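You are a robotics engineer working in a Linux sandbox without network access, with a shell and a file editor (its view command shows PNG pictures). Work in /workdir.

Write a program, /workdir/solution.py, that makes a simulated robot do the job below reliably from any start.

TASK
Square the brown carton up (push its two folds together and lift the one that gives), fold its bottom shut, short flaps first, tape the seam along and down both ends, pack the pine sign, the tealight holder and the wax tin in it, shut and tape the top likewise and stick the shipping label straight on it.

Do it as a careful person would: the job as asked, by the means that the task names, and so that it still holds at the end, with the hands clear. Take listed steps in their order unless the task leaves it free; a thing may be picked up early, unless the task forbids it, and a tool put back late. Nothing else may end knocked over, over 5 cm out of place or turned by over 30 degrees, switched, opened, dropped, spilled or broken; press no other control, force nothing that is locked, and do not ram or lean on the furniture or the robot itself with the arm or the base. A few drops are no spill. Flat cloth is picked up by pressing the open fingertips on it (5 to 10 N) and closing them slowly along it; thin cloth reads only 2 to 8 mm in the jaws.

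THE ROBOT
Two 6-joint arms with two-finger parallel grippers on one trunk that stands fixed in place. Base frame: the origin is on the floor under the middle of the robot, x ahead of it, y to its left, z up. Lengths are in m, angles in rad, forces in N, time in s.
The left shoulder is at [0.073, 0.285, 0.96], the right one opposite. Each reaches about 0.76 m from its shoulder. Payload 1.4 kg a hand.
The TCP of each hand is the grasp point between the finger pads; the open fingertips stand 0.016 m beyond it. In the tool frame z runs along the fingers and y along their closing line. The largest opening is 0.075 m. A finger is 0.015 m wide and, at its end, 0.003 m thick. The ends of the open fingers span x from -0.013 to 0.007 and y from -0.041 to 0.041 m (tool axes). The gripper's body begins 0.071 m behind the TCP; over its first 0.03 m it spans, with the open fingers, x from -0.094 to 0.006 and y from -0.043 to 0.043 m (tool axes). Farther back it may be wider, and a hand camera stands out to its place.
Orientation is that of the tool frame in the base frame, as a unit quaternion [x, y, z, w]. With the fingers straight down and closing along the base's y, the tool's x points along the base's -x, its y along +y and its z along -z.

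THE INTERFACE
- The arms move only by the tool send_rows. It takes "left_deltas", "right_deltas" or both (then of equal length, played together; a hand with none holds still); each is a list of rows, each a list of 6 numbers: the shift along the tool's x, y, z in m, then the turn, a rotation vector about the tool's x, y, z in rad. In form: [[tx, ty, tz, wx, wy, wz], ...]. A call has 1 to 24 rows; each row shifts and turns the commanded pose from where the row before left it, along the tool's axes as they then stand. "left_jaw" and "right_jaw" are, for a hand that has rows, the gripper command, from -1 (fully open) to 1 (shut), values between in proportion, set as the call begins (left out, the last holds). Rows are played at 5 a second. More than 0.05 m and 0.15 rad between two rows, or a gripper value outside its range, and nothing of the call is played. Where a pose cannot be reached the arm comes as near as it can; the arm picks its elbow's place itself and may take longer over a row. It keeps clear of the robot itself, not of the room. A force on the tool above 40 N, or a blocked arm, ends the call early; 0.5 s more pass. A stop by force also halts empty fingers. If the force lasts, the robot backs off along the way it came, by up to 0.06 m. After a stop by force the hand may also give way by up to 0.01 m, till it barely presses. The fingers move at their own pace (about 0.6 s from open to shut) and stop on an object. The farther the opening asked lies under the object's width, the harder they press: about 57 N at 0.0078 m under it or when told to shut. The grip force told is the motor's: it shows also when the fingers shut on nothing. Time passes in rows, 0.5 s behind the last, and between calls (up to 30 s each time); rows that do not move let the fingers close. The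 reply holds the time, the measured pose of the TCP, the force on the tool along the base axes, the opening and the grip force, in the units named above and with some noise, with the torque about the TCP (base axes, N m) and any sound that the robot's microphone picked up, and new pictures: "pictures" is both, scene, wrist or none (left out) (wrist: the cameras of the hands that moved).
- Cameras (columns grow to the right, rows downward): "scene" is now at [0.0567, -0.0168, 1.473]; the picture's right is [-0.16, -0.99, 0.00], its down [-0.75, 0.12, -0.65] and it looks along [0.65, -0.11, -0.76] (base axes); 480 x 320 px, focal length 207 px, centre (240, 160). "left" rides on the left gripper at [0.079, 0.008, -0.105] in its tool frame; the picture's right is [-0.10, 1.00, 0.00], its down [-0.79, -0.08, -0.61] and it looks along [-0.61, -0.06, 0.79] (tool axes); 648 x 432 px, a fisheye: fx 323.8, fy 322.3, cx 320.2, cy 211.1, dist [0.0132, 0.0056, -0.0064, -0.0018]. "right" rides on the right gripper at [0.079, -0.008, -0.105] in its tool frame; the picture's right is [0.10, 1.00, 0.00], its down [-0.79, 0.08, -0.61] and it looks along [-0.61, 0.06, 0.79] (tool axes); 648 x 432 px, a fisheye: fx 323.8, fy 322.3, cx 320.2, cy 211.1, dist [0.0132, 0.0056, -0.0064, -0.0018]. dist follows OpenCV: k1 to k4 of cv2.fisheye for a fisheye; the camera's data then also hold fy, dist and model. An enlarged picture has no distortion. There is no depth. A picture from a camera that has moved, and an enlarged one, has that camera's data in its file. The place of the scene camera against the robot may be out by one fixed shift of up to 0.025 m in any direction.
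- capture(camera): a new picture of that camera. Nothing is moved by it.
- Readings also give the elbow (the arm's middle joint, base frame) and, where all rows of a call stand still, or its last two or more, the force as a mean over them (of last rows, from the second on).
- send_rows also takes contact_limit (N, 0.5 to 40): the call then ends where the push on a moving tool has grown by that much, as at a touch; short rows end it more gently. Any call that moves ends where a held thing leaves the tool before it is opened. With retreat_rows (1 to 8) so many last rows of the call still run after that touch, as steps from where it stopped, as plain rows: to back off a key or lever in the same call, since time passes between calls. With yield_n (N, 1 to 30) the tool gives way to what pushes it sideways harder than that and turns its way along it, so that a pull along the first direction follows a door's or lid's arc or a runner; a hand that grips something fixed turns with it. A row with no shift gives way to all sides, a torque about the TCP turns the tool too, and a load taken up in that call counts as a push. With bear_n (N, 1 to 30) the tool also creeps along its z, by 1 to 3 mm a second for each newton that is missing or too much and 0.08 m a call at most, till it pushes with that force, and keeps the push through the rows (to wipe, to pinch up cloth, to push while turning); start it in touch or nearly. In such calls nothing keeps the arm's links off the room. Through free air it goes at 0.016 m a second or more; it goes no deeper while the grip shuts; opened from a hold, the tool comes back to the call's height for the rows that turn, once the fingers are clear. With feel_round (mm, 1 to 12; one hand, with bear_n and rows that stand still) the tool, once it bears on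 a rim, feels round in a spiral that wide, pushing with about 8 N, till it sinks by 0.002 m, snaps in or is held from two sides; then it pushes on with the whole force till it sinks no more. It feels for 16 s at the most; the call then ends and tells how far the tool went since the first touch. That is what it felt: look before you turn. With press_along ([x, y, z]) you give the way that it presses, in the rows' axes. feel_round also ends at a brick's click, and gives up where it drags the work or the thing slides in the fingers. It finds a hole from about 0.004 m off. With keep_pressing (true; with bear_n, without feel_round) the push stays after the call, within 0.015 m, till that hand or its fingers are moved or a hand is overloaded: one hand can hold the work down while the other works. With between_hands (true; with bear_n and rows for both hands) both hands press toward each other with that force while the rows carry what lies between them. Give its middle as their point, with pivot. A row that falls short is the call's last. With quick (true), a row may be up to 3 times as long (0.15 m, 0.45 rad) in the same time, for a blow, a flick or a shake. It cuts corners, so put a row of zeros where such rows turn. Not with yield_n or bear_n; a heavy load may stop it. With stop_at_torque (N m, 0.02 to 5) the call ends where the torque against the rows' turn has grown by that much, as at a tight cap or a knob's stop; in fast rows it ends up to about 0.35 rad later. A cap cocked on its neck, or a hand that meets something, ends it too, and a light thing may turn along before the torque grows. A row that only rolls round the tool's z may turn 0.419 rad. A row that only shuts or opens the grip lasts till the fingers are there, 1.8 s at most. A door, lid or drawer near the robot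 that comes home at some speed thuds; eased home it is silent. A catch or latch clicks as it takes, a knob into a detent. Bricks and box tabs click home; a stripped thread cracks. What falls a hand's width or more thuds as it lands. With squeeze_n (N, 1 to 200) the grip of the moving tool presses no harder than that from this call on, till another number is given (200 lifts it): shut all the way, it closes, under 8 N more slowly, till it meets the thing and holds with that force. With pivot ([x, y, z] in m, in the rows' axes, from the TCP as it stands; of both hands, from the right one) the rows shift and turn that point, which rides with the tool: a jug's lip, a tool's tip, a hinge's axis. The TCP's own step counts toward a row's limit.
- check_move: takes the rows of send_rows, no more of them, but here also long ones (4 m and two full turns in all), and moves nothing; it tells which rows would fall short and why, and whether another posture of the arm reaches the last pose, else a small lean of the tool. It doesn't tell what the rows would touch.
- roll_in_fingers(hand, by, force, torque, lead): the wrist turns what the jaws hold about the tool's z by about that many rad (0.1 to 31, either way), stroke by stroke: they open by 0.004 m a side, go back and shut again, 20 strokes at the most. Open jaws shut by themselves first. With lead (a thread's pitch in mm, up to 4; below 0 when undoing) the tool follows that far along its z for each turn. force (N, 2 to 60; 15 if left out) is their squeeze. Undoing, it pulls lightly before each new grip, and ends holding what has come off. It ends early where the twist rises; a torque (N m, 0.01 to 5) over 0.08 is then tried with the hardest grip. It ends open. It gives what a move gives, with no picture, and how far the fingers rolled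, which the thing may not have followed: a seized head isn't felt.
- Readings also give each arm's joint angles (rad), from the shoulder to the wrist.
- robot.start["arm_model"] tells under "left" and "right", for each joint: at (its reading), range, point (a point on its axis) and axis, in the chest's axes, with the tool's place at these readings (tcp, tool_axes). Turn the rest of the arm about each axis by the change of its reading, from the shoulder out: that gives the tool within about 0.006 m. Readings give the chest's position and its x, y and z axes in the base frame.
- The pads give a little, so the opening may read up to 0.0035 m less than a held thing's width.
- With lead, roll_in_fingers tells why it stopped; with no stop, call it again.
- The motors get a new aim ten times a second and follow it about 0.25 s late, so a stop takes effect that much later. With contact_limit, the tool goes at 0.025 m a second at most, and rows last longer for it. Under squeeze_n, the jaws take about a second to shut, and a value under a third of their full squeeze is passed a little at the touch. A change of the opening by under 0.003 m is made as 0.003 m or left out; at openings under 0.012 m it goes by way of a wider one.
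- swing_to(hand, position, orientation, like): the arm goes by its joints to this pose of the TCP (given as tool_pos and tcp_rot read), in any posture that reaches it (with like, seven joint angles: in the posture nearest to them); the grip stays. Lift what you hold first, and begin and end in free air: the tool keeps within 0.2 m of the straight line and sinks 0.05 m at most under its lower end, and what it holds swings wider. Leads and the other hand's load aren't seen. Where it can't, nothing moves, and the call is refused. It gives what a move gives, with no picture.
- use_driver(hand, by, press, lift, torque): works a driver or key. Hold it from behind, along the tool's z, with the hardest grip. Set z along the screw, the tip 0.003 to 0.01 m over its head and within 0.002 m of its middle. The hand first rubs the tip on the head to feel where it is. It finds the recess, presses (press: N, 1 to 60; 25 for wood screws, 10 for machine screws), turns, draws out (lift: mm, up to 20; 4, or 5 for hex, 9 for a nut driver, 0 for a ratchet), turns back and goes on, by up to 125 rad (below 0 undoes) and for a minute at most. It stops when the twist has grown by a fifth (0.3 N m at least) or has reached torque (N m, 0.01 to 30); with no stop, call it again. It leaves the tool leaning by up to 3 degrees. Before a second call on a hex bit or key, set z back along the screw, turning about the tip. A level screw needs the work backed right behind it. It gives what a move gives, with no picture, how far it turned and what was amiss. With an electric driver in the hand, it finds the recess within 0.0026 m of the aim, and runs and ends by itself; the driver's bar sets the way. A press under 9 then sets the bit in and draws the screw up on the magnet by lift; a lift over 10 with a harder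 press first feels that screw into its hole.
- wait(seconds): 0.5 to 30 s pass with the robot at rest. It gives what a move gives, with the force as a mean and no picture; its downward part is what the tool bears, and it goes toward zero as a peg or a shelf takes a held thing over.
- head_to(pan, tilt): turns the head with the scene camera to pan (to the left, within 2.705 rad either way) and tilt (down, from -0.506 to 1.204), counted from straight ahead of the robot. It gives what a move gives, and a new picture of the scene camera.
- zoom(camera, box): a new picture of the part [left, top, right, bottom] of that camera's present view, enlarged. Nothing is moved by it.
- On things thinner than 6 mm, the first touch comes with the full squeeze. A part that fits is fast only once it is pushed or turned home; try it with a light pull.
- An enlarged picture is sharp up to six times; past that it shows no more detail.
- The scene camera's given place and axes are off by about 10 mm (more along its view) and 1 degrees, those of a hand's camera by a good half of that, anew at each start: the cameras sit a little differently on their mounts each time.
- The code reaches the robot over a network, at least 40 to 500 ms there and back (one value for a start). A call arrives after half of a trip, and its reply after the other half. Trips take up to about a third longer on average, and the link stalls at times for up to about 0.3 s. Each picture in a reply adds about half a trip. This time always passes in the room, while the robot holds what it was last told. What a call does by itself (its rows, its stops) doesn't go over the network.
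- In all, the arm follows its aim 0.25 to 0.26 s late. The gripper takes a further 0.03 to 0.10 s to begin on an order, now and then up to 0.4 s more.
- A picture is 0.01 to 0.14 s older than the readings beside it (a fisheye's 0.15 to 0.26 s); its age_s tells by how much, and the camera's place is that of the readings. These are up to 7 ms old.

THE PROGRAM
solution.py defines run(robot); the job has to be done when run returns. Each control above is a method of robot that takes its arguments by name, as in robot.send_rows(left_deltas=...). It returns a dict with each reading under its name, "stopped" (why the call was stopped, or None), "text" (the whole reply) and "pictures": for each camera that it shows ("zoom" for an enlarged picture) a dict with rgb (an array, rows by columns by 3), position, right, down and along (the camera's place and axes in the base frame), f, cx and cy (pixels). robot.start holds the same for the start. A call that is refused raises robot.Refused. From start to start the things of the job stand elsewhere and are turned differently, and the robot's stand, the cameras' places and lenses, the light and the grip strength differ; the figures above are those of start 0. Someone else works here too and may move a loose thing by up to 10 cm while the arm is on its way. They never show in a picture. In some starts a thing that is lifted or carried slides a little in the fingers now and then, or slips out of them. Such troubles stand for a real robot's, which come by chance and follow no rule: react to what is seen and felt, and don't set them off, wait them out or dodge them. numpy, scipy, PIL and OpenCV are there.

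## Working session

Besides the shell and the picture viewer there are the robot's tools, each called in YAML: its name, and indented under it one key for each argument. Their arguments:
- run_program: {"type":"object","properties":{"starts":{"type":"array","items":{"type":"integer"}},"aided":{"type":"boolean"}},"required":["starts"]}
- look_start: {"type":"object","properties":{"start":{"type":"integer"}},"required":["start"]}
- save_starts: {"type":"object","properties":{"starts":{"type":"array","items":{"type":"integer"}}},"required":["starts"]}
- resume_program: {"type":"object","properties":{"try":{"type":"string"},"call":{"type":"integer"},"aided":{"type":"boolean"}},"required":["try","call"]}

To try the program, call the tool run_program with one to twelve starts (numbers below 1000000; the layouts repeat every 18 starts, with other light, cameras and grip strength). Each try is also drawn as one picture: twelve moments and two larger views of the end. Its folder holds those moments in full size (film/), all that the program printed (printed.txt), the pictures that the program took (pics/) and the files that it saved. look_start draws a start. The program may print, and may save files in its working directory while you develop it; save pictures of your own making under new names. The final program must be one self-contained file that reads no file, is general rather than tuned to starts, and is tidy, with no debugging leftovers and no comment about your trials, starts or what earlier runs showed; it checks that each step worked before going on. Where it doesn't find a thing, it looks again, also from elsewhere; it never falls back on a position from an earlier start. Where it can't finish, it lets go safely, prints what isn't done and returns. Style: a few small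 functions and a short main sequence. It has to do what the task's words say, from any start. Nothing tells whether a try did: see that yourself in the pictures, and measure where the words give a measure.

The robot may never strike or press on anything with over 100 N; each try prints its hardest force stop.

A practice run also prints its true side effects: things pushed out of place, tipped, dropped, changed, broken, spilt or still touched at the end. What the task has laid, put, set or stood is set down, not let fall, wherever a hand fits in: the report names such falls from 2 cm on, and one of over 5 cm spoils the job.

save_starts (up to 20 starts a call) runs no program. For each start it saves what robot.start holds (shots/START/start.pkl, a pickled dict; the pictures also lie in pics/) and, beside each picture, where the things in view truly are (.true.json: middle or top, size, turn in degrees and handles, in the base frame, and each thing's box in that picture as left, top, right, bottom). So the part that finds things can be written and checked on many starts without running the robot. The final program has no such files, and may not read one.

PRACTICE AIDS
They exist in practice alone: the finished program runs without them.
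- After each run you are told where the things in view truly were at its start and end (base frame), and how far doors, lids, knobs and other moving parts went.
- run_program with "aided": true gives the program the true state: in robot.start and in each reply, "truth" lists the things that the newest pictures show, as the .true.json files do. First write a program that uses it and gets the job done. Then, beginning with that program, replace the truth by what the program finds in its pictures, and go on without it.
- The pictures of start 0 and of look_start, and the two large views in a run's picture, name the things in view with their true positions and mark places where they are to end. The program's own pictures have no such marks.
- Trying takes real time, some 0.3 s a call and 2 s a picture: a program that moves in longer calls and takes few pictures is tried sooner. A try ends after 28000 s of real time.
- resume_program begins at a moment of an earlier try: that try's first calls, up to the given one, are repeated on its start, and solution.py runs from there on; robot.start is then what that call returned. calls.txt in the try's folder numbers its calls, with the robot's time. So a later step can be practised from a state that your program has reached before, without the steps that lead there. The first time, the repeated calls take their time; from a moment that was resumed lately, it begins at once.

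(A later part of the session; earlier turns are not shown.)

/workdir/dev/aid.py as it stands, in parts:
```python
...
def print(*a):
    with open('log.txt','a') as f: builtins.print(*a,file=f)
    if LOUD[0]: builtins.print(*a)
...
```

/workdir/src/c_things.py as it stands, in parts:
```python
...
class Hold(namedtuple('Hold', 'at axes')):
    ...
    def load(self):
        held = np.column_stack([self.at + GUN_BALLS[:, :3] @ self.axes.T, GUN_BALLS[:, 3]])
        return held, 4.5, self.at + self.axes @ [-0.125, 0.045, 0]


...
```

```bash
cd /workdir; for s in 2 5 11 12 3; do echo "=== $s"; cut -c1-170 runs/129_start$s/log.txt; done
```

```text
=== 2
   0 #0 STEP 0 finding the things
   6 #8 BOX 0 (0.416 -0.140) y8 a2 ?
     #9 REACH left [ 0.386 -0.174  0.84 ] [-0.8  0.8  2.  -0.9 -0.3 -2.1] [-0.08]
     #11 REACH left [ 0.386 -0.174  0.84 ] [-0.8  0.8  2.  -0.9 -0.3 -2.1] [-0.08]
  19 #13 tips [-5. 23.]
  26 #19 BOX 0 (0.423 -0.115) y8 a2 ?
  26 #23 STEP 1 laying the tape gun aside
  26 #24 > pick_gun
  35 #27 gun err [-2.  7.  0.] tilt 0
  62 #39 STEP 2 squaring the carton up
  62 #40 > lay_out
  77 #49 BOX 0 (0.444 0.002) y1 a2 TRUE 0 (0.448 -0.004) y1 a2
  77 #49 > loosen
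  77 #50 BOX 0 (0.444 0.002) y1 a2 TRUE 0 (0.448 -0.004) y1 a2
  96 #63 came 0.0060 rests 0.0016
 116 #73 > push_folds
 116 #74 BOX 0 (0.452 -0.003) y0 a2 TRUE 0 (0.450 -0.004) y0 a7
 121 #76 BOX 0 (0.453 0.001) y-0 a2 TRUE 0 (0.450 -0.004) y0 a7
 134 #83 BOX 0 (0.448 0.003) y-0 a53 TRUE 0 (0.450 -0.004) y-0 a53
 139 #86 BOX 0 (0.446 -0.099) y-0 a75 TRUE 0 (0.447 -0.107) y-0 a76
 154 #90 BOX 0 (0.439 -0.092) y-1 a71
 154 #90 > press_over
 178 #99 BOX 0 (0.434 -0.113) y-1 a89 TRUE 0 (0.437 -0.119) y-1 a89
 178 #99 STEP 3 standing it bottom up
 178 #100 BOX 0 (0.434 -0.113) y-1 a89 TRUE 0 (0.437 -0.119) y-1 a89
 178 #100 > stand_up
 178 #101 BOX 0 (0.434 -0.112) y-1 a89 TRUE 0 (0.437 -0.119) y-1 a89
((0.035, 40, 1), 0.02)
 178 #102 BOX 0 (0.434 -0.112) y-1 a89 TRUE 0 (0.437 -0.119) y-1 a89
 186 #105 BOX 0 (0.434 -0.113) y-1 a89 TRUE 0 (0.437 -0.119) y-1 a89
 205 #114 BOX 1 (0.361 -0.009) y3 a77[-3 -3 -2  1] TRUE 1 (0.364 -0.015) y3 a77[ 1 -7  0  1]
 205 #114 STEP 4 easing the short bottom flaps
 205 #114 > ease_short_flaps
 205 #115 BOX 1 (0.361 -0.009) y3 a77[-3 -3 -3  1] TRUE 1 (0.364 -0.015) y3 a77[ 1 -7  0  1]
 205 #116 BOX 1 (0.361 -0.009) y3 a77[-3 -3 -3  6]
 212 #118 BOX 1 (0.361 -0.009) y3 a77[-3 -3 -3  6] TRUE 1 (0.364 -0.015) y3 a77[ 1 -7  0  1]
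Trouble easing the short bottom flaps: the arm was stopped: stopped in row 14 (left hand): the arm was blocked (arm near the other arm); the commanded pose is now the mea
#123 T ease_bottom>ease_short_flaps: the arm was stopped: stopped in row 14 (left hand): the arm was blocked (arm near the other arm); the commande
 225 #124 > let_go
 241 #137 BOX 1 (0.370 -0.006) y-0 a89[-3 -3 -7 -7] ?
 241 #138 > ease_short_flaps
 251 #142 BOX 1 (0.370 -0.006) y-0 a90[-2 -3 -6 -6] TRUE 1 (0.373 -0.013) y-0 a89[ 1 -7 -5 -6]
Trouble easing the short bottom flaps: the arm was stopped: stopped in row 14 (left hand): the arm was blocked (arm near the other arm); the commanded pose is now the mea
#147 T ease_bottom>ease_short_flaps: the arm was stopped: stopped in row 14 (left hand): the arm was blocked (arm near the other arm); the commande
FAILED step 4 #148
=== 5
   0 #0 STEP 0 finding the things
   6 #8 BOX 0 (0.447 0.068) y-14 a5 ?
   6 #9 gun err [11. 14.  0.] tilt 0
  24 #13 tips [ 1. -9.]
  32 #19 BOX 0 (0.444 0.057) y-14 a4 ?
  32 #23 STEP 1 laying the tape gun aside
  32 #24 > pick_gun
  72 #38 STEP 2 squaring the carton up
  72 #39 > lay_out
  89 #47 BOX 0 (0.398 0.029) y3 a2
  89 #47 > loosen
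 111 #60 came 0.0079 rests 0.0022
 111 #61 BOX 0 (0.413 0.029) y-3 a2
 132 #69 > push_folds
 138 #72 BOX 0 (0.417 0.029) y-3 a2 TRUE 0 (0.410 0.029) y-3 a4
 153 #79 BOX 0 (0.413 0.023) y-5 a47
 160 #82 BOX 0 (0.401 -0.104) y-7 a73
 176 #86 BOX 0 (0.391 -0.104) y-8 a72
 176 #86 > press_over
 203 #95 BOX 0 (0.385 -0.110) y-8 a89
 203 #95 STEP 3 standing it bottom up
 203 #96 > stand_up
((0.055, 30, 1), np.float64(0.01642565388475941))
 236 #110 BOX 1 (0.364 0.025) y4 a87[ 0 -3 -1  0]
 236 #110 STEP 4 easing the short bottom flaps
 236 #110 > ease_short_flaps
 246 #115 BOX 1 (0.364 0.022) y3 a84[ 0 -3 -3  9] TRUE 1 (0.362 0.024) y3 a86[ 0 -5 -1  1]
 252 #117 BOX 1 (0.363 0.020) y3 a83[ 0 -4 -2  2] TRUE 1 (0.362 0.024) y3 a86[ 0 -5 -1  1]
 258 #119 BOX 1 (0.363 0.024) y4 a86[ 0 -3  0 -9] TRUE 1 (0.362 0.024) y3 a86[ 0 -5 -1  1]
 263 #121 BOX 1 (0.363 0.027) y4 a89[ 1 -3  0  0] TRUE 1 (0.362 0.024) y3 a86[ 0 -5 -1  1]
Trouble easing the short bottom flaps: it does not stay in its place
#121 T ease_bottom>ease_short_flaps>approach: it does not stay in its place
 263 #122 > let_go
 276 #132 > ease_short_flaps
 290 #136 BOX 1 (0.363 0.025) y3 a87[ 0 -3 -2  9] TRUE 1 (0.362 0.024) y3 a86[ 0 -5 -1  1]
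 295 #138 BOX 1 (0.363 0.019) y3 a82[ 0 -4 -2 10] TRUE 1 (0.362 0.024) y3 a86[ 0 -5 -1  1]
     #143 left hand  row 13 (row 13: the arm would meet the other arm; short by 0.004 m and 0.07 rad)
Trouble easing the short bottom flaps: the arm was stopped: out of reach
#143 T ease_bottom>ease_short_flaps: the arm was stopped: out of reach
FAILED step 4 #144
=== 11
   0 #0 STEP 0 finding the things
   6 #8 BOX 0 (0.398 0.040) y-7 a2 ?
   6 #9 gun err [-1. 16.  0.] tilt 0
  20 #13 tips [ -4. -13.]
  26 #19 BOX 0 (0.397 0.024) y-7 a2 ?
  26 #23 STEP 1 laying the tape gun aside
  26 #24 > pick_gun
  62 #39 STEP 2 squaring the carton up
  62 #40 > lay_out
  76 #48 BOX 0 (0.397 0.064) y0 a2
  76 #48 > loosen
  94 #60 came 0.0065 rests 0.0027
  94 #61 BOX 0 (0.404 0.064) y-3 a2
 113 #70 > push_folds
 113 #71 BOX 0 (0.409 0.065) y-2 a2
 132 #80 BOX 0 (0.406 0.064) y-3 a43
 138 #83 BOX 0 (0.395 -0.084) y-6 a60
 153 #87 BOX 0 (0.390 -0.083) y-6 a73
 153 #87 > press_over
 177 #96 BOX 0 (0.383 -0.105) y-6 a89
 177 #96 STEP 3 standing it bottom up
 177 #97 > stand_up
((0.055, 40, -1), np.float64(0.014330429801037456))
 202 #110 BOX 1 (0.357 0.007) y4 a82[  0 -11   1   0]
 202 #110 STEP 4 easing the short bottom flaps
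 202 #110 > ease_short_flaps
 212 #115 BOX 1 (0.356 0.006) y5 a81[  0 -11   0   8] TRUE 1 (0.359 0.006) y5 a81[  0 -13   1   1]
 217 #117 BOX 1 (0.357 0.006) y5 a81[  0 -11   0   0]
 222 #119 BOX 1 (0.357 0.006) y5 a81[  0 -11   0   8] TRUE 1 (0.359 0.006) y5 a81[  0 -13   1   1]
 227 #121 BOX 1 (0.356 0.006) y5 a81[  0 -11   0   0]
Trouble easing the short bottom flaps: it does not stay in its place
#121 T ease_bottom>ease_short_flaps>approach: it does not stay in its place
 227 #122 > let_go
     #125 REACH right [ 0.351 -0.081  1.062] [ 0.8  0.4  1.   1.6 -0.4  0.8] [-0.08]
     #126 right hand  row 5 (row 5: the arm would meet the other arm; short by 0.022 m and 0.07 rad)
Trouble easing the short bottom flaps: the arm was stopped: out of reach
#126 T let_go>withdraw: the arm was stopped: out of reach
FAILED step 4 #127
=== 12
   0 #0 STEP 0 finding the things
   6 #8 BOX 0 (0.427 -0.040) y4 a2 ?
  20 #13 tips [ 1. -2.]
  27 #20 gun err [6. 5. 0.] tilt 0
  27 #23 STEP 1 laying the tape gun aside
  27 #24 > pick_gun
  61 #38 STEP 2 squaring the carton up
  61 #39 > lay_out
  75 #47 BOX 0 (0.392 0.033) y-5 a8 TRUE 0 (0.395 0.031) y-4 a2
  75 #47 > loosen
  75 #48 BOX 0 (0.396 0.033) y-3 a2
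  95 #60 came 0.0075 rests 0.0023
  95 #61 BOX 0 (0.408 0.032) y-8 a2
 115 #70 > push_folds
 134 #80 BOX 0 (0.409 0.035) y-6 a44
 140 #83 BOX 0 (0.393 -0.097) y-6 a72
 155 #87 BOX 0 (0.389 -0.093) y-6 a74
 155 #87 > press_over
 179 #96 BOX 0 (0.385 -0.105) y-6 a88
 179 #96 STEP 3 standing it bottom up
 179 #97 > stand_up
((0.055, 40, -1), np.float64(0.014507372243566907))
 205 #110 BOX 1 (0.409 0.000) y-5 a82[-3  0 -2  0] TRUE 1 (0.393 -0.033) y10 a84[  0 -12  -1   1] Q 0.99 0.03 0.47
 205 #111 BOX 1 (0.394 -0.032) y11 a84[-3 -8 -2  0]
 205 #111 STEP 4 easing the short bottom flaps
 205 #111 > ease_short_flaps
 219 #116 BOX 1 (0.393 -0.015) y9 a82[-1 -9 12  1] TRUE 1 (0.392 -0.015) y9 a82[  0 -12  -1   1]
 224 #118 BOX 1 (0.393 -0.015) y9 a83[-1 -9 11  0] TRUE 1 (0.392 -0.015) y9 a82[  0 -12  -1   1]
     #123 left hand  row 13 (row 13: the arm would meet the other arm; short by 0.004 m and 0.07 rad)
Trouble easing the short bottom flaps: the arm was stopped: out of reach
#123 T ease_bottom>ease_short_flaps: the arm was stopped: out of reach
 238 #124 > let_go
     #126 left hand  row 2 (row 2: the arm would meet the other arm; short by 0.024 m and 0.035 rad)
Trouble easing the short bottom flaps: the arm was stopped: out of reach
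#126 T let_go>withdraw: the arm was stopped: out of reach
FAILED step 4 #127
=== 3
   0 #0 STEP 0 finding the things
   6 #8 BOX 0 (0.391 0.056) y-7 a6 ?
   6 #9 gun err [ 4. -9.  0.] tilt 0
  19 #13 tips [ 5. -0.]
  26 #19 BOX 0 (0.398 0.062) y-6 a2 ?
  26 #23 STEP 1 laying the tape gun aside
  26 #24 > pick_gun
  58 #38 gun err [ 8. -2.  0.] tilt 0
  58 #38 STEP 2 squaring the carton up
  58 #39 > lay_out
  71 #47 BOX 0 (0.399 0.042) y4 a2
  71 #47 > loosen
  91 #61 came 0.0070 rests 0.0041
  91 #62 BOX 0 (0.382 0.025) y6 a2
 112 #72 > push_folds
 112 #73 BOX 0 (0.353 0.083) y11 a2
 130 #82 BOX 0 (0.357 0.072) y13 a22 TRUE 0 (0.353 0.084) y10 a2 OFF -0 -15 Q 0.88 0.13 0.95
 130 #83 BOX 0 (0.360 0.074) y12 a20 TRUE 0 (0.353 0.084) y10 a2 OFF -0 -15
Trouble squaring the carton up: the carton does not open
#83 T square_up>push_folds: the carton does not open
 130 #84 > let_go
 144 #93 BOX 0 (0.332 0.100) y11 a2 ?
 144 #94 gun err [ 8. -2.  0.] tilt 0
 144 #95 > lay_out
 161 #103 BOX 0 (0.404 0.046) y0 a2
 161 #103 > loosen
 176 #112 came 0.0071 rests 0.0049
 196 #122 > push_folds
 196 #123 BOX 0 (0.405 0.045) y-1 a10 TRUE 0 (0.404 0.047) y-0 a7
 216 #132 BOX 0 (0.409 0.035) y-2 a42
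 222 #135 BOX 0 (0.403 -0.092) y-2 a58
 236 #139 BOX 0 (0.395 -0.115) y-0 a64
 236 #139 > press_over
 261 #148 BOX 0 (0.379 -0.073) y-2 a82 TRUE 0 (0.391 0.002) y-2 a51 Q 0.94 0.09 0.91
 261 #149 BOX 0 (0.393 0.000) y-2 a51
 261 #149 > push_folds
 286 #160 BOX 0 (0.402 -0.022) y-1 a69 TRUE 0 (0.396 -0.035) y-2 a75
 291 #163 BOX 0 (0.404 -0.110) y-1 a78 TRUE 0 (0.397 -0.130) y-0 a88
 305 #167 BOX 0 (0.401 -0.127) y2 a84
 305 #167 > press_over
 328 #176 BOX 0 (0.399 -0.143) y4 a91
 328 #176 STEP 3 standing it bottom up
 328 #177 > stand_up
((0.055, 40, 1), np.float64(0.012013304885908049))
Trouble standing it bottom up: the flap is not between the fingers
#186 T turn_to>stand_up: the flap is not between the fingers
 345 #187 > let_go
 360 #198 gun err [ 8. -2.  0.] tilt 0
 360 #199 > stand_up
((0.035, 40, 1), np.float64(0.012013304885908271))
Trouble standing it bottom up: the flap is not between the fingers
#208 T turn_to>stand_up: the flap is not between the fingers
FAILED step 3 #209
```

View /workdir/start0/pics/000_scene.png

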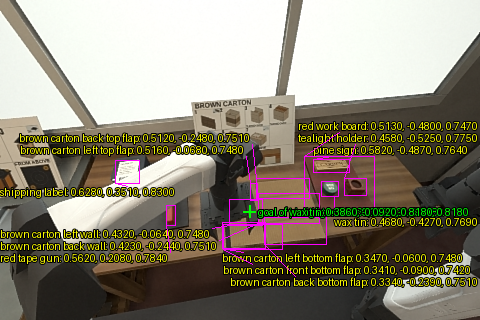

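```bash
cd /workdir; for f in e3 e4 e5 e6 e7 e8; do echo "== $f"; cat dev/$f.py | cut -c1-220; done; ls runs | head -30
```

```text
== e3
def run(robot):
    g=Rig(robot)
    pic=robot.head_to(pan=0.0,tilt=1.0)['pictures']['scene']
    def look(tag=''):
        r=zoom(robot,'scene',pic,[0.40,-0.03,0.82],80)
        th={t['name']:t for t in r['truth']}; tell(r,tag)
        return th['brown carton inside']
    Z=0.741; up=np.array([0,0,1.])
    g.swing('right',*tip([0.38,-0.2,0.88],DOWN))
    g.swing('left',*tip([0.40,0.17,0.88],DOWN))
    tl,tr=25,38
    t=look(); Y=rot([0,0,1],t['yaw']+90); s=Y[:,1]; c=np.array([*t['top'][:2],Z])+Y[:,0]*0.045
    A=c+0.105*s; C=c-0.255*s
    RL=Y@rot([1,0,0],-tl)@DOWN; RR=Y@rot([1,0,0],tr)@DOWN
    L=lambda d,z=0: tip(A+d*s+z*up,RL)
    Q=lambda d,z=0: tip(C-d*s+z*up,RR)
    g.go(left=L(0.012,0.04),right=Q(0.01,0.04),jaw=1,rest=4)
    g.go(left=(*L(0.012),-3*up),right=(*Q(0.01),-3*up),step=0.008,rest=2)
    g.go(left=(*L(0.003),-6*s-4*up),right=(*Q(0.003),7*s-2*up),step=0.005,rest=1)
    out=[]
    for F in (7,10,13,16,19,22,25,28):
        r=g.go(left=(*L(0.003),-0.85*F*s-4*up),right=(*Q(0.003,0.025),F*s+2*up),step=0.005,rest=2)
        out.append((round(abs(g.last['right_force'][1])),round(g.pose('right')[0][2]*1000)))
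        if len(out)>1 and out[-1][1]>out[-2][1]+4: break
        if max(np.linalg.norm(g.pose(h)[0]-g.aim[h][0]) for h in SIDE)>0.03: break
    print(out); look()
    def arc(a,rr=0.138,o=0.006):
        a=np.radians(a); return tip(c-0.105*s+rr*(-np.cos(a)*s+np.sin(a)*up)+o*(-np.sin(a)*s-np.cos(a)*up)+0.003*up,RR)
    for a in (25,45,65,80,90):
        g.go(left=(*L(0.003),-2*s-4*up),right=(*arc(a),3*s),step=0.006,rest=2); g.show('left'); g.show('right'); look(a)
    for a in (75,60,45,30):
        g.go(left=(*L(0.003),-4*up),right=arc(a),step=0.006,rest=2); g.show('right'); look(a)
== e4
def run(robot):
    g=Rig(robot)
    def view(h,p,R,pts,half=40):
        print(joints(h,np.array(p),R))
        r=g.go(**{h:(p,R)},rest=3,pictures='wrist'); g.show(h)
        for q in pts: zoom(robot,h,r['pictures'][h],q,half)
    R=rot([0,1,0],-35)@DOWN
    g.swing('left',[0.34,0.15,0.9],R)
    g.swing('right',[0.34,-0.21,0.9],R)
    view('left',[0.32,0.15,0.80],R,[[0.305,0.15,0.745],[0.38,0.15,0.745]])
    view('left',[0.32,0.17,0.80],R,[[0.305,0.15,0.745],[0.38,0.15,0.745]])
    view('left',[0.32,-0.02,0.80],R,[[0.305,0.0,0.745],[0.305,-0.06,0.745]])
    g.go(left=([0.34,0.15,0.9],R))
    view('right',[0.32,-0.21,0.80],R,[[0.305,-0.21,0.745],[0.38,-0.21,0.745]])
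    view('right',[0.32,-0.26,0.80],R,[[0.305,-0.21,0.745],[0.38,-0.21,0.745]])
    view('right',[0.38,-0.22,0.79],rot([0,0,1],70)@rot([0,1,0],-10)@DOWN,[[0.38,-0.21,0.745],[0.43,-0.21,0.745]])
== e5
def run(robot):
    g=Rig(robot)
    pic=robot.head_to(pan=0.1,tilt=1.0)['pictures']['scene']
    def look(tag=None):
        r=zoom(robot,'scene',pic,[0.40,0.08,0.78],70)
        th={t['name']:t for t in r['truth']}
        if tag is not None: tell(r,tag)
        a=[th[n]['now'] for n in ('brown carton left wall','brown carton right wall') if n in th]
        return th['brown carton inside'],(a[0] if a else 180-th['brown carton back wall']['now'])
    Z=0.741; up=np.array([0,0,1.])
    g.swing('right',*tip([0.38,-0.1,0.88],DOWN))
    g.swing('left',*tip([0.40,0.25,0.88],DOWN))
    HOME=0.255
    for mode,tl,tr in [('load',12,12),('load',20,12),('load',20,25),('load',20,35),('load',12,35),('load',25,45),('load',25,0),('load',5,5),('roll',20,25),('roll',20,12),('lift',20,35),('lift',20,45)]:
        t,_=look(); Y=rot([0,0,1],t['yaw']+90); s=Y[:,1]; c=np.array([*t['top'][:2],Z])+Y[:,0]*0.045
        A=c+0.105*s; C=c-0.255*s
        RL=Y@rot([1,0,0],-tl)@DOWN; RR=Y@rot([1,0,0],tr)@DOWN
        L=lambda d,z=0: tip(A+d*s+z*up,RL)
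        Q=lambda d,z=0,r=0: tip(C-d*s+z*up,Y@rot([1,0,0],tr-r)@DOWN)
        sh=HOME-A[1]
        g.go(left=L(0.012+max(sh,0),0.04),right=Q(0.012+max(-sh,0),0.04),jaw=1,rest=2)
        g.go(left=(*L(0.012+max(sh,0)),-2*up),right=(*Q(0.012+max(-sh,0)),-2*up),step=0.012,rest=1)
        A=A+sh*s; C=C+sh*s
        g.go(left=(*L(0.003),-3*s-2*up),right=(*Q(0.003),3*s-2*up),step=0.008,rest=1)
        out=[]; h0=0 if mode!='lift' else 0.02
        seq=[(10,h0,0),(18,h0,0),(18,0.02,0),(18,0.04,0),(24,0.04,0),(24,0.06,0)]
        if mode=='roll': seq=[(10,0,0),(18,0,0),(18,0.02,8),(18,0.04,16),(24,0.04,16),(24,0.06,24)]
        for F,z,r in seq:
            g.go(left=(*L(0.003),-F*s-(2+F*z/0.36)*up),right=(*Q(0.003-z*z/0.72,z,r),F*s+(F*z/0.36)*up),step=0.006,rest=2)
            a=look()[1]
            out.append((F,z,round(-g.last['left_force'][1]),round(g.last['right_force'][1]),a))
            if a>8 or max(np.linalg.norm(g.pose(h)[0]-g.aim[h][0]) for h in SIDE)>0.04: break
        print(mode,tl,tr,out,[np.round((g.pose(h)[0]-g.aim[h][0])*1000).astype(int).tolist() for h in SIDE])
        g.go(left=(*L(0.003),-2*s-2*up),right=(*Q(0.003,z,r),2*s),step=0.01)
        g.go(left=L(0.012),right=Q(0.012,0.005),step=0.01)
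        g.go(left=L(0.012,0.04),right=Q(0.012,0.04))
== e6
def run(robot):
    g=Rig(robot)
    pic=robot.head_to(pan=0.0,tilt=1.0)['pictures']['scene']
    def look(tag=None):
        r=zoom(robot,'scene',pic,[0.40,0.0,0.80],80)
        th={t['name']:t for t in r['truth']}
        if tag is not None: tell(r,tag)
        return th['brown carton inside']
    Z=0.741; up=np.array([0,0,1.])
    g.swing('right',*tip([0.40,-0.22,0.88],DOWN))
    t=look('start'); Y=rot([0,0,1],t['yaw']+90); f,s=Y[:,0],Y[:,1]; c=np.array([*t['top'][:2],Z])+f*0.045
    A=c+0.105*s; C=c-0.255*s
    RL=Y@rot([0,1,0],-25)@rot([0,0,1],-90)@DOWN
    E=A-0.07*s-0.1255*f
    L=lambda d,z=0: tip(E+d*f+z*up,RL)
    g.swing('left',*L(-0.015,0.08))
    RR=Y@rot([1,0,0],30)@DOWN
    Q=lambda d,z=0: tip(C-d*s+z*up,RR)
    g.go(left=L(-0.015,0.03),right=Q(0.012,0.04),jaw=1,rest=3)
    g.go(left=(*L(-0.015),-2*up),right=(*Q(0.012),-2*up),step=0.01,rest=2)
    g.go(left=L(-0.015,0.006),step=0.004,rest=1)
    r=g.go(left=L(0.006,0.006),step=0.004,rest=2)
    r=g.go(left=(*L(0.006,0.004),-10*up),step=0.004,rest=2); g.show('left')
    t=look('pinned'); c=np.array([*t['top'][:2],Z])+f*0.045
    def arc(a,rr=0.14,o=0.006):
        a=np.radians(a); return tip(c-0.105*s+rr*(-np.cos(a)*s+np.sin(a)*up)+o*(-np.sin(a)*s-np.cos(a)*up)+0.003*up,RR)
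    u=unit(s-0.3*f)
    g.go(right=(*Q(0.0),-1*up+5*u),step=0.004,rest=1); g.show('right')
    for a in (12,24,40):
        g.go(right=(*arc(a,0.15),5*u),step=0.006,rest=2); g.show('right'); look(a)
    for a in (60,80,90):
        g.go(right=(*arc(a),1*s),step=0.008,rest=2); g.show('right'); look(a)
    for a in (75,60,45):
        g.go(right=arc(a),step=0.008,rest=2); g.show('right'); look(a)
    for a in (80,100,115):
        g.go(right=arc(a),step=0.008,rest=2); g.show('right'); look(a)
    for a in (100,85,70):
        g.go(right=arc(a),step=0.008,rest=2); g.show('right'); look(a)
    robot.wait(seconds=10); look('later')
== e7
def run(robot):
    g=Rig(robot)
    pic=robot.head_to(pan=0.1,tilt=1.0)['pictures']['scene']
    def look(tag=None):
        r=zoom(robot,'scene',pic,[0.40,0.08,0.78],70)
        th={t['name']:t for t in r['truth']}
        if tag is not None: tell(r,tag)
        a=[th[n]['now'] for n in ('brown carton left wall','brown carton right wall') if n in th]
        return th['brown carton inside'],(a[0] if a else 180-th['brown carton back wall']['now'])
    Z=0.741; up=np.array([0,0,1.])
    HOME=0.255
    for tl,tr in [(20,5),(12,12),(20,20),(5,40),(25,35)]:
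        g.swing('right',*tip([0.38,-0.1,0.85],DOWN))
        g.swing('left',*tip([0.40,0.25,0.85],DOWN))
        t,_=look(); Y=rot([0,0,1],t['yaw']+90); s=Y[:,1]; c=np.array([*t['top'][:2],Z])+Y[:,0]*0.045
        A=c+0.105*s; C=c-0.255*s
        RL=Y@rot([1,0,0],-tl)@DOWN; RR=Y@rot([1,0,0],tr)@DOWN
        L=lambda d,z=0: tip(A+d*s+z*up,RL)
        Q=lambda d,z=0: tip(C-d*s+z*up,RR)
        sh=HOME-A[1]
        g.go(left=L(0.012+max(sh,0),0.04),right=Q(0.012+max(-sh,0),0.04),jaw=1,rest=2)
        g.go(left=(*L(0.012+max(sh,0)),-1*up),right=(*Q(0.012+max(-sh,0)),-1*up),step=0.012,rest=1)
        A=A+sh*s; C=C+sh*s
        g.go(left=(*L(0.003),-3*s-1*up),right=(*Q(0.003),3*s-1*up),step=0.008,rest=1)
        g.go(left=(*L(0.003),-10*s-1*up),right=(*Q(0.003,0.015),10*s),step=0.008,rest=1)
        for k in range(3):
            d=RR.T@up*0.0008
            try:
                g.last=robot.send_rows(left_deltas=[[0]*6]*12,right_deltas=[[*map(float,d),0,0,0]]*12,bear_n=30,between_hands=True)
            except robot.Refused as e:
                print('REF',e); break
            print(tl,tr,k,g.last['time'],g.last['left_force'],g.last['right_force'],g.last['left_tool_pos'],g.last['right_tool_pos'],g.last['stopped'],[l for l in g.last['text'].split('\n') if not l.startswith(('time','l
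            if g.last['stopped'] or look()[1]>8: break
        for h,d in(('right',-1),('left',1)):
            p,R=g.pose(h); g.swing(h,p+d*0.015*s,R)
        g.go(left=L(0.02,0.06),right=Q(0.02,0.06))
== e8
def look_pose(eye,target,xhint):
    al=unit(np.array(target)-eye); x=np.array(xhint,float); dn=unit(-(x-al*(x@al))); 
    C=np.column_stack([np.cross(dn,al),dn,al])
    K=np.column_stack([[-0.10,1,0],[-0.79,-0.08,-0.61],[-0.61,-0.06,0.79]]); u,_,v=np.linalg.svd(K); K=u@v
    R=C@K.T; return np.array(eye)-R@[0.079,0.008,-0.105],R
def run(robot):
    g=Rig(robot)
    for eye,tg,pts in [([0.47,0.23,0.99],[0.56,0.23,0.79],[([0.56,0.23,0.81],55),([0.44,0.26,0.81],110)]),
                   ([0.47,0.08,0.93],[0.56,0.22,0.79],[([0.56,0.22,0.79],70)]),
                   ([0.50,0.33,0.98],[0.57,0.24,0.79],[([0.56,0.24,0.79],55)]),
                   ([0.33,0.25,0.99],[0.40,0.25,0.79],[([0.38,0.25,0.79],100)])]:
        d=np.array(tg)-eye
        best=max((joints('left',*look_pose(np.array(eye),tg,[np.cos(a),np.sin(a),0]))[1]-0*abs(a),a) for a in np.radians(range(0,360,15)) if look_pose(np.array(eye),tg,[np.cos(a),np.sin(a),0])[0][2]>0.85)
        p,R=look_pose(np.array(eye),tg,[np.cos(best[1]),np.sin(best[1]),0]); print(best,p)
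        g.swing('left',p+[0,0,0.02],R)
        r=g.go(left=(p,R),rest=3,pictures='wrist')
        for q,h in pts: zoom(robot,'left',r['pictures']['left'],q,h)
002_start1
003_start1
004_start1
005_start1
006_start1
007_start1
008_start1
009_start0
010_start0
011_start10
012_start3
013_start10
014_start1
015_start10
016_start1
017_start1
018_start4
019_start1
020_start1
021_start1
022_start1
023_start1
024_start1
025_start1
026_start1
027_start1
028_start1
029_start1
030_start1
031_start1
```

```bash
cd /workdir; python3 - <<'E'
import json,glob
f=sorted(glob.glob('shots/*/pics/*scene.true.json'))[0]; d=json.load(open(f)); print(f)
for t in (d if isinstance(d,list) else d.get('things',d)):
    if 'carton' in t['name'] or 'board' in t['name']: print({k:v for k,v in t.items() if k not in('box',)})
E
```

```text
shots/0/pics/000_scene.true.json
{'name': 'brown carton inside', 'top': [0.386, -0.092, 0.818], 'size': [0.198, 0.138], 'yaw': -93.0}
{'name': 'brown carton left bottom flap', 'centre': [0.347, -0.06, 0.748], 'handles': [[0.316, -0.082, 0.749]], 'moves': 'turns', 'axis': [-0.05, -1.0, 0.03], 'pivot': [0.385, -0.062, 0.748], 'now': 0.0, 'shut_open': [90.0, 0.0]}
{'name': 'brown carton front bottom flap', 'centre': [0.341, -0.09, 0.742], 'handles': [[0.313, -0.054, 0.742]], 'moves': 'turns', 'axis': [0.05, 1.0, 0.0], 'pivot': [0.38, -0.091, 0.742], 'now': 0.0, 'shut_open': [90.0, 0.0]}
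{'name': 'brown carton left wall', 'centre': [0.432, -0.064, 0.748], 'moves': 'turns', 'axis': [-1.0, 0.05, 0.0], 'pivot': [0.428, -0.139, 0.749], 'now': 2.0, 'shut_open': [90.0, 0.0]}
{'name': 'brown carton back bottom flap', 'centre': [0.334, -0.239, 0.751], 'handles': [[0.303, -0.272, 0.751]], 'moves': 'turns', 'axis': [-0.05, -1.0, 0.0], 'pivot': [0.372, -0.241, 0.751], 'now': 0.0, 'shut_open': [90.0, 0.0]}
{'name': 'brown carton left top flap', 'centre': [0.516, -0.068, 0.748], 'handles': [[0.546, -0.069, 0.748]], 'moves': 'turns', 'axis': [0.05, 1.0, -0.03], 'pivot': [0.478, -0.066, 0.748], 'now': 0.0, 'shut_open': [90.0, 0.0]}
{'name': 'brown carton right bottom flap', 'centre': [0.337, -0.27, 0.744], 'handles': [[0.308, -0.244, 0.744]], 'moves': 'turns', 'axis': [0.05, 1.0, -0.03], 'pivot': [0.375, -0.271, 0.744], 'now': -0.0, 'shut_open': [90.0, 0.0]}
{'name': 'brown carton front top flap', 'centre': [0.519, -0.098, 0.742], 'handles': [[0.549, -0.1, 0.742]], 'moves': 'turns', 'axis': [-0.05, -1.0, 0.0], 'pivot': [0.481, -0.096, 0.742], 'now': 0.0, 'shut_open': [90.0, 0.0]}
{'name': 'brown carton back wall', 'centre': [0.423, -0.244, 0.751], 'moves': 'turns', 'axis': [-1.0, 0.05, 0.0], 'pivot': [0.418, -0.349, 0.749], 'now': 178.0, 'shut_open': [90.0, 0.0]}
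{'name': 'red work board', 'centre': [0.513, -0.48, 0.747], 'size': [0.2, 0.26, 0.015], 'yaw': -96.0, 'tilt': 0, 'foot_top_z': [0.74, 0.755]}
{'name': 'brown carton back top flap', 'centre': [0.512, -0.248, 0.751], 'handles': [[0.541, -0.249, 0.751]], 'moves': 'turns', 'axis': [0.05, 1.0, 0.0], 'pivot': [0.473, -0.246, 0.751], 'now': 0.0, 'shut_open': [90.0, 0.0]}
```

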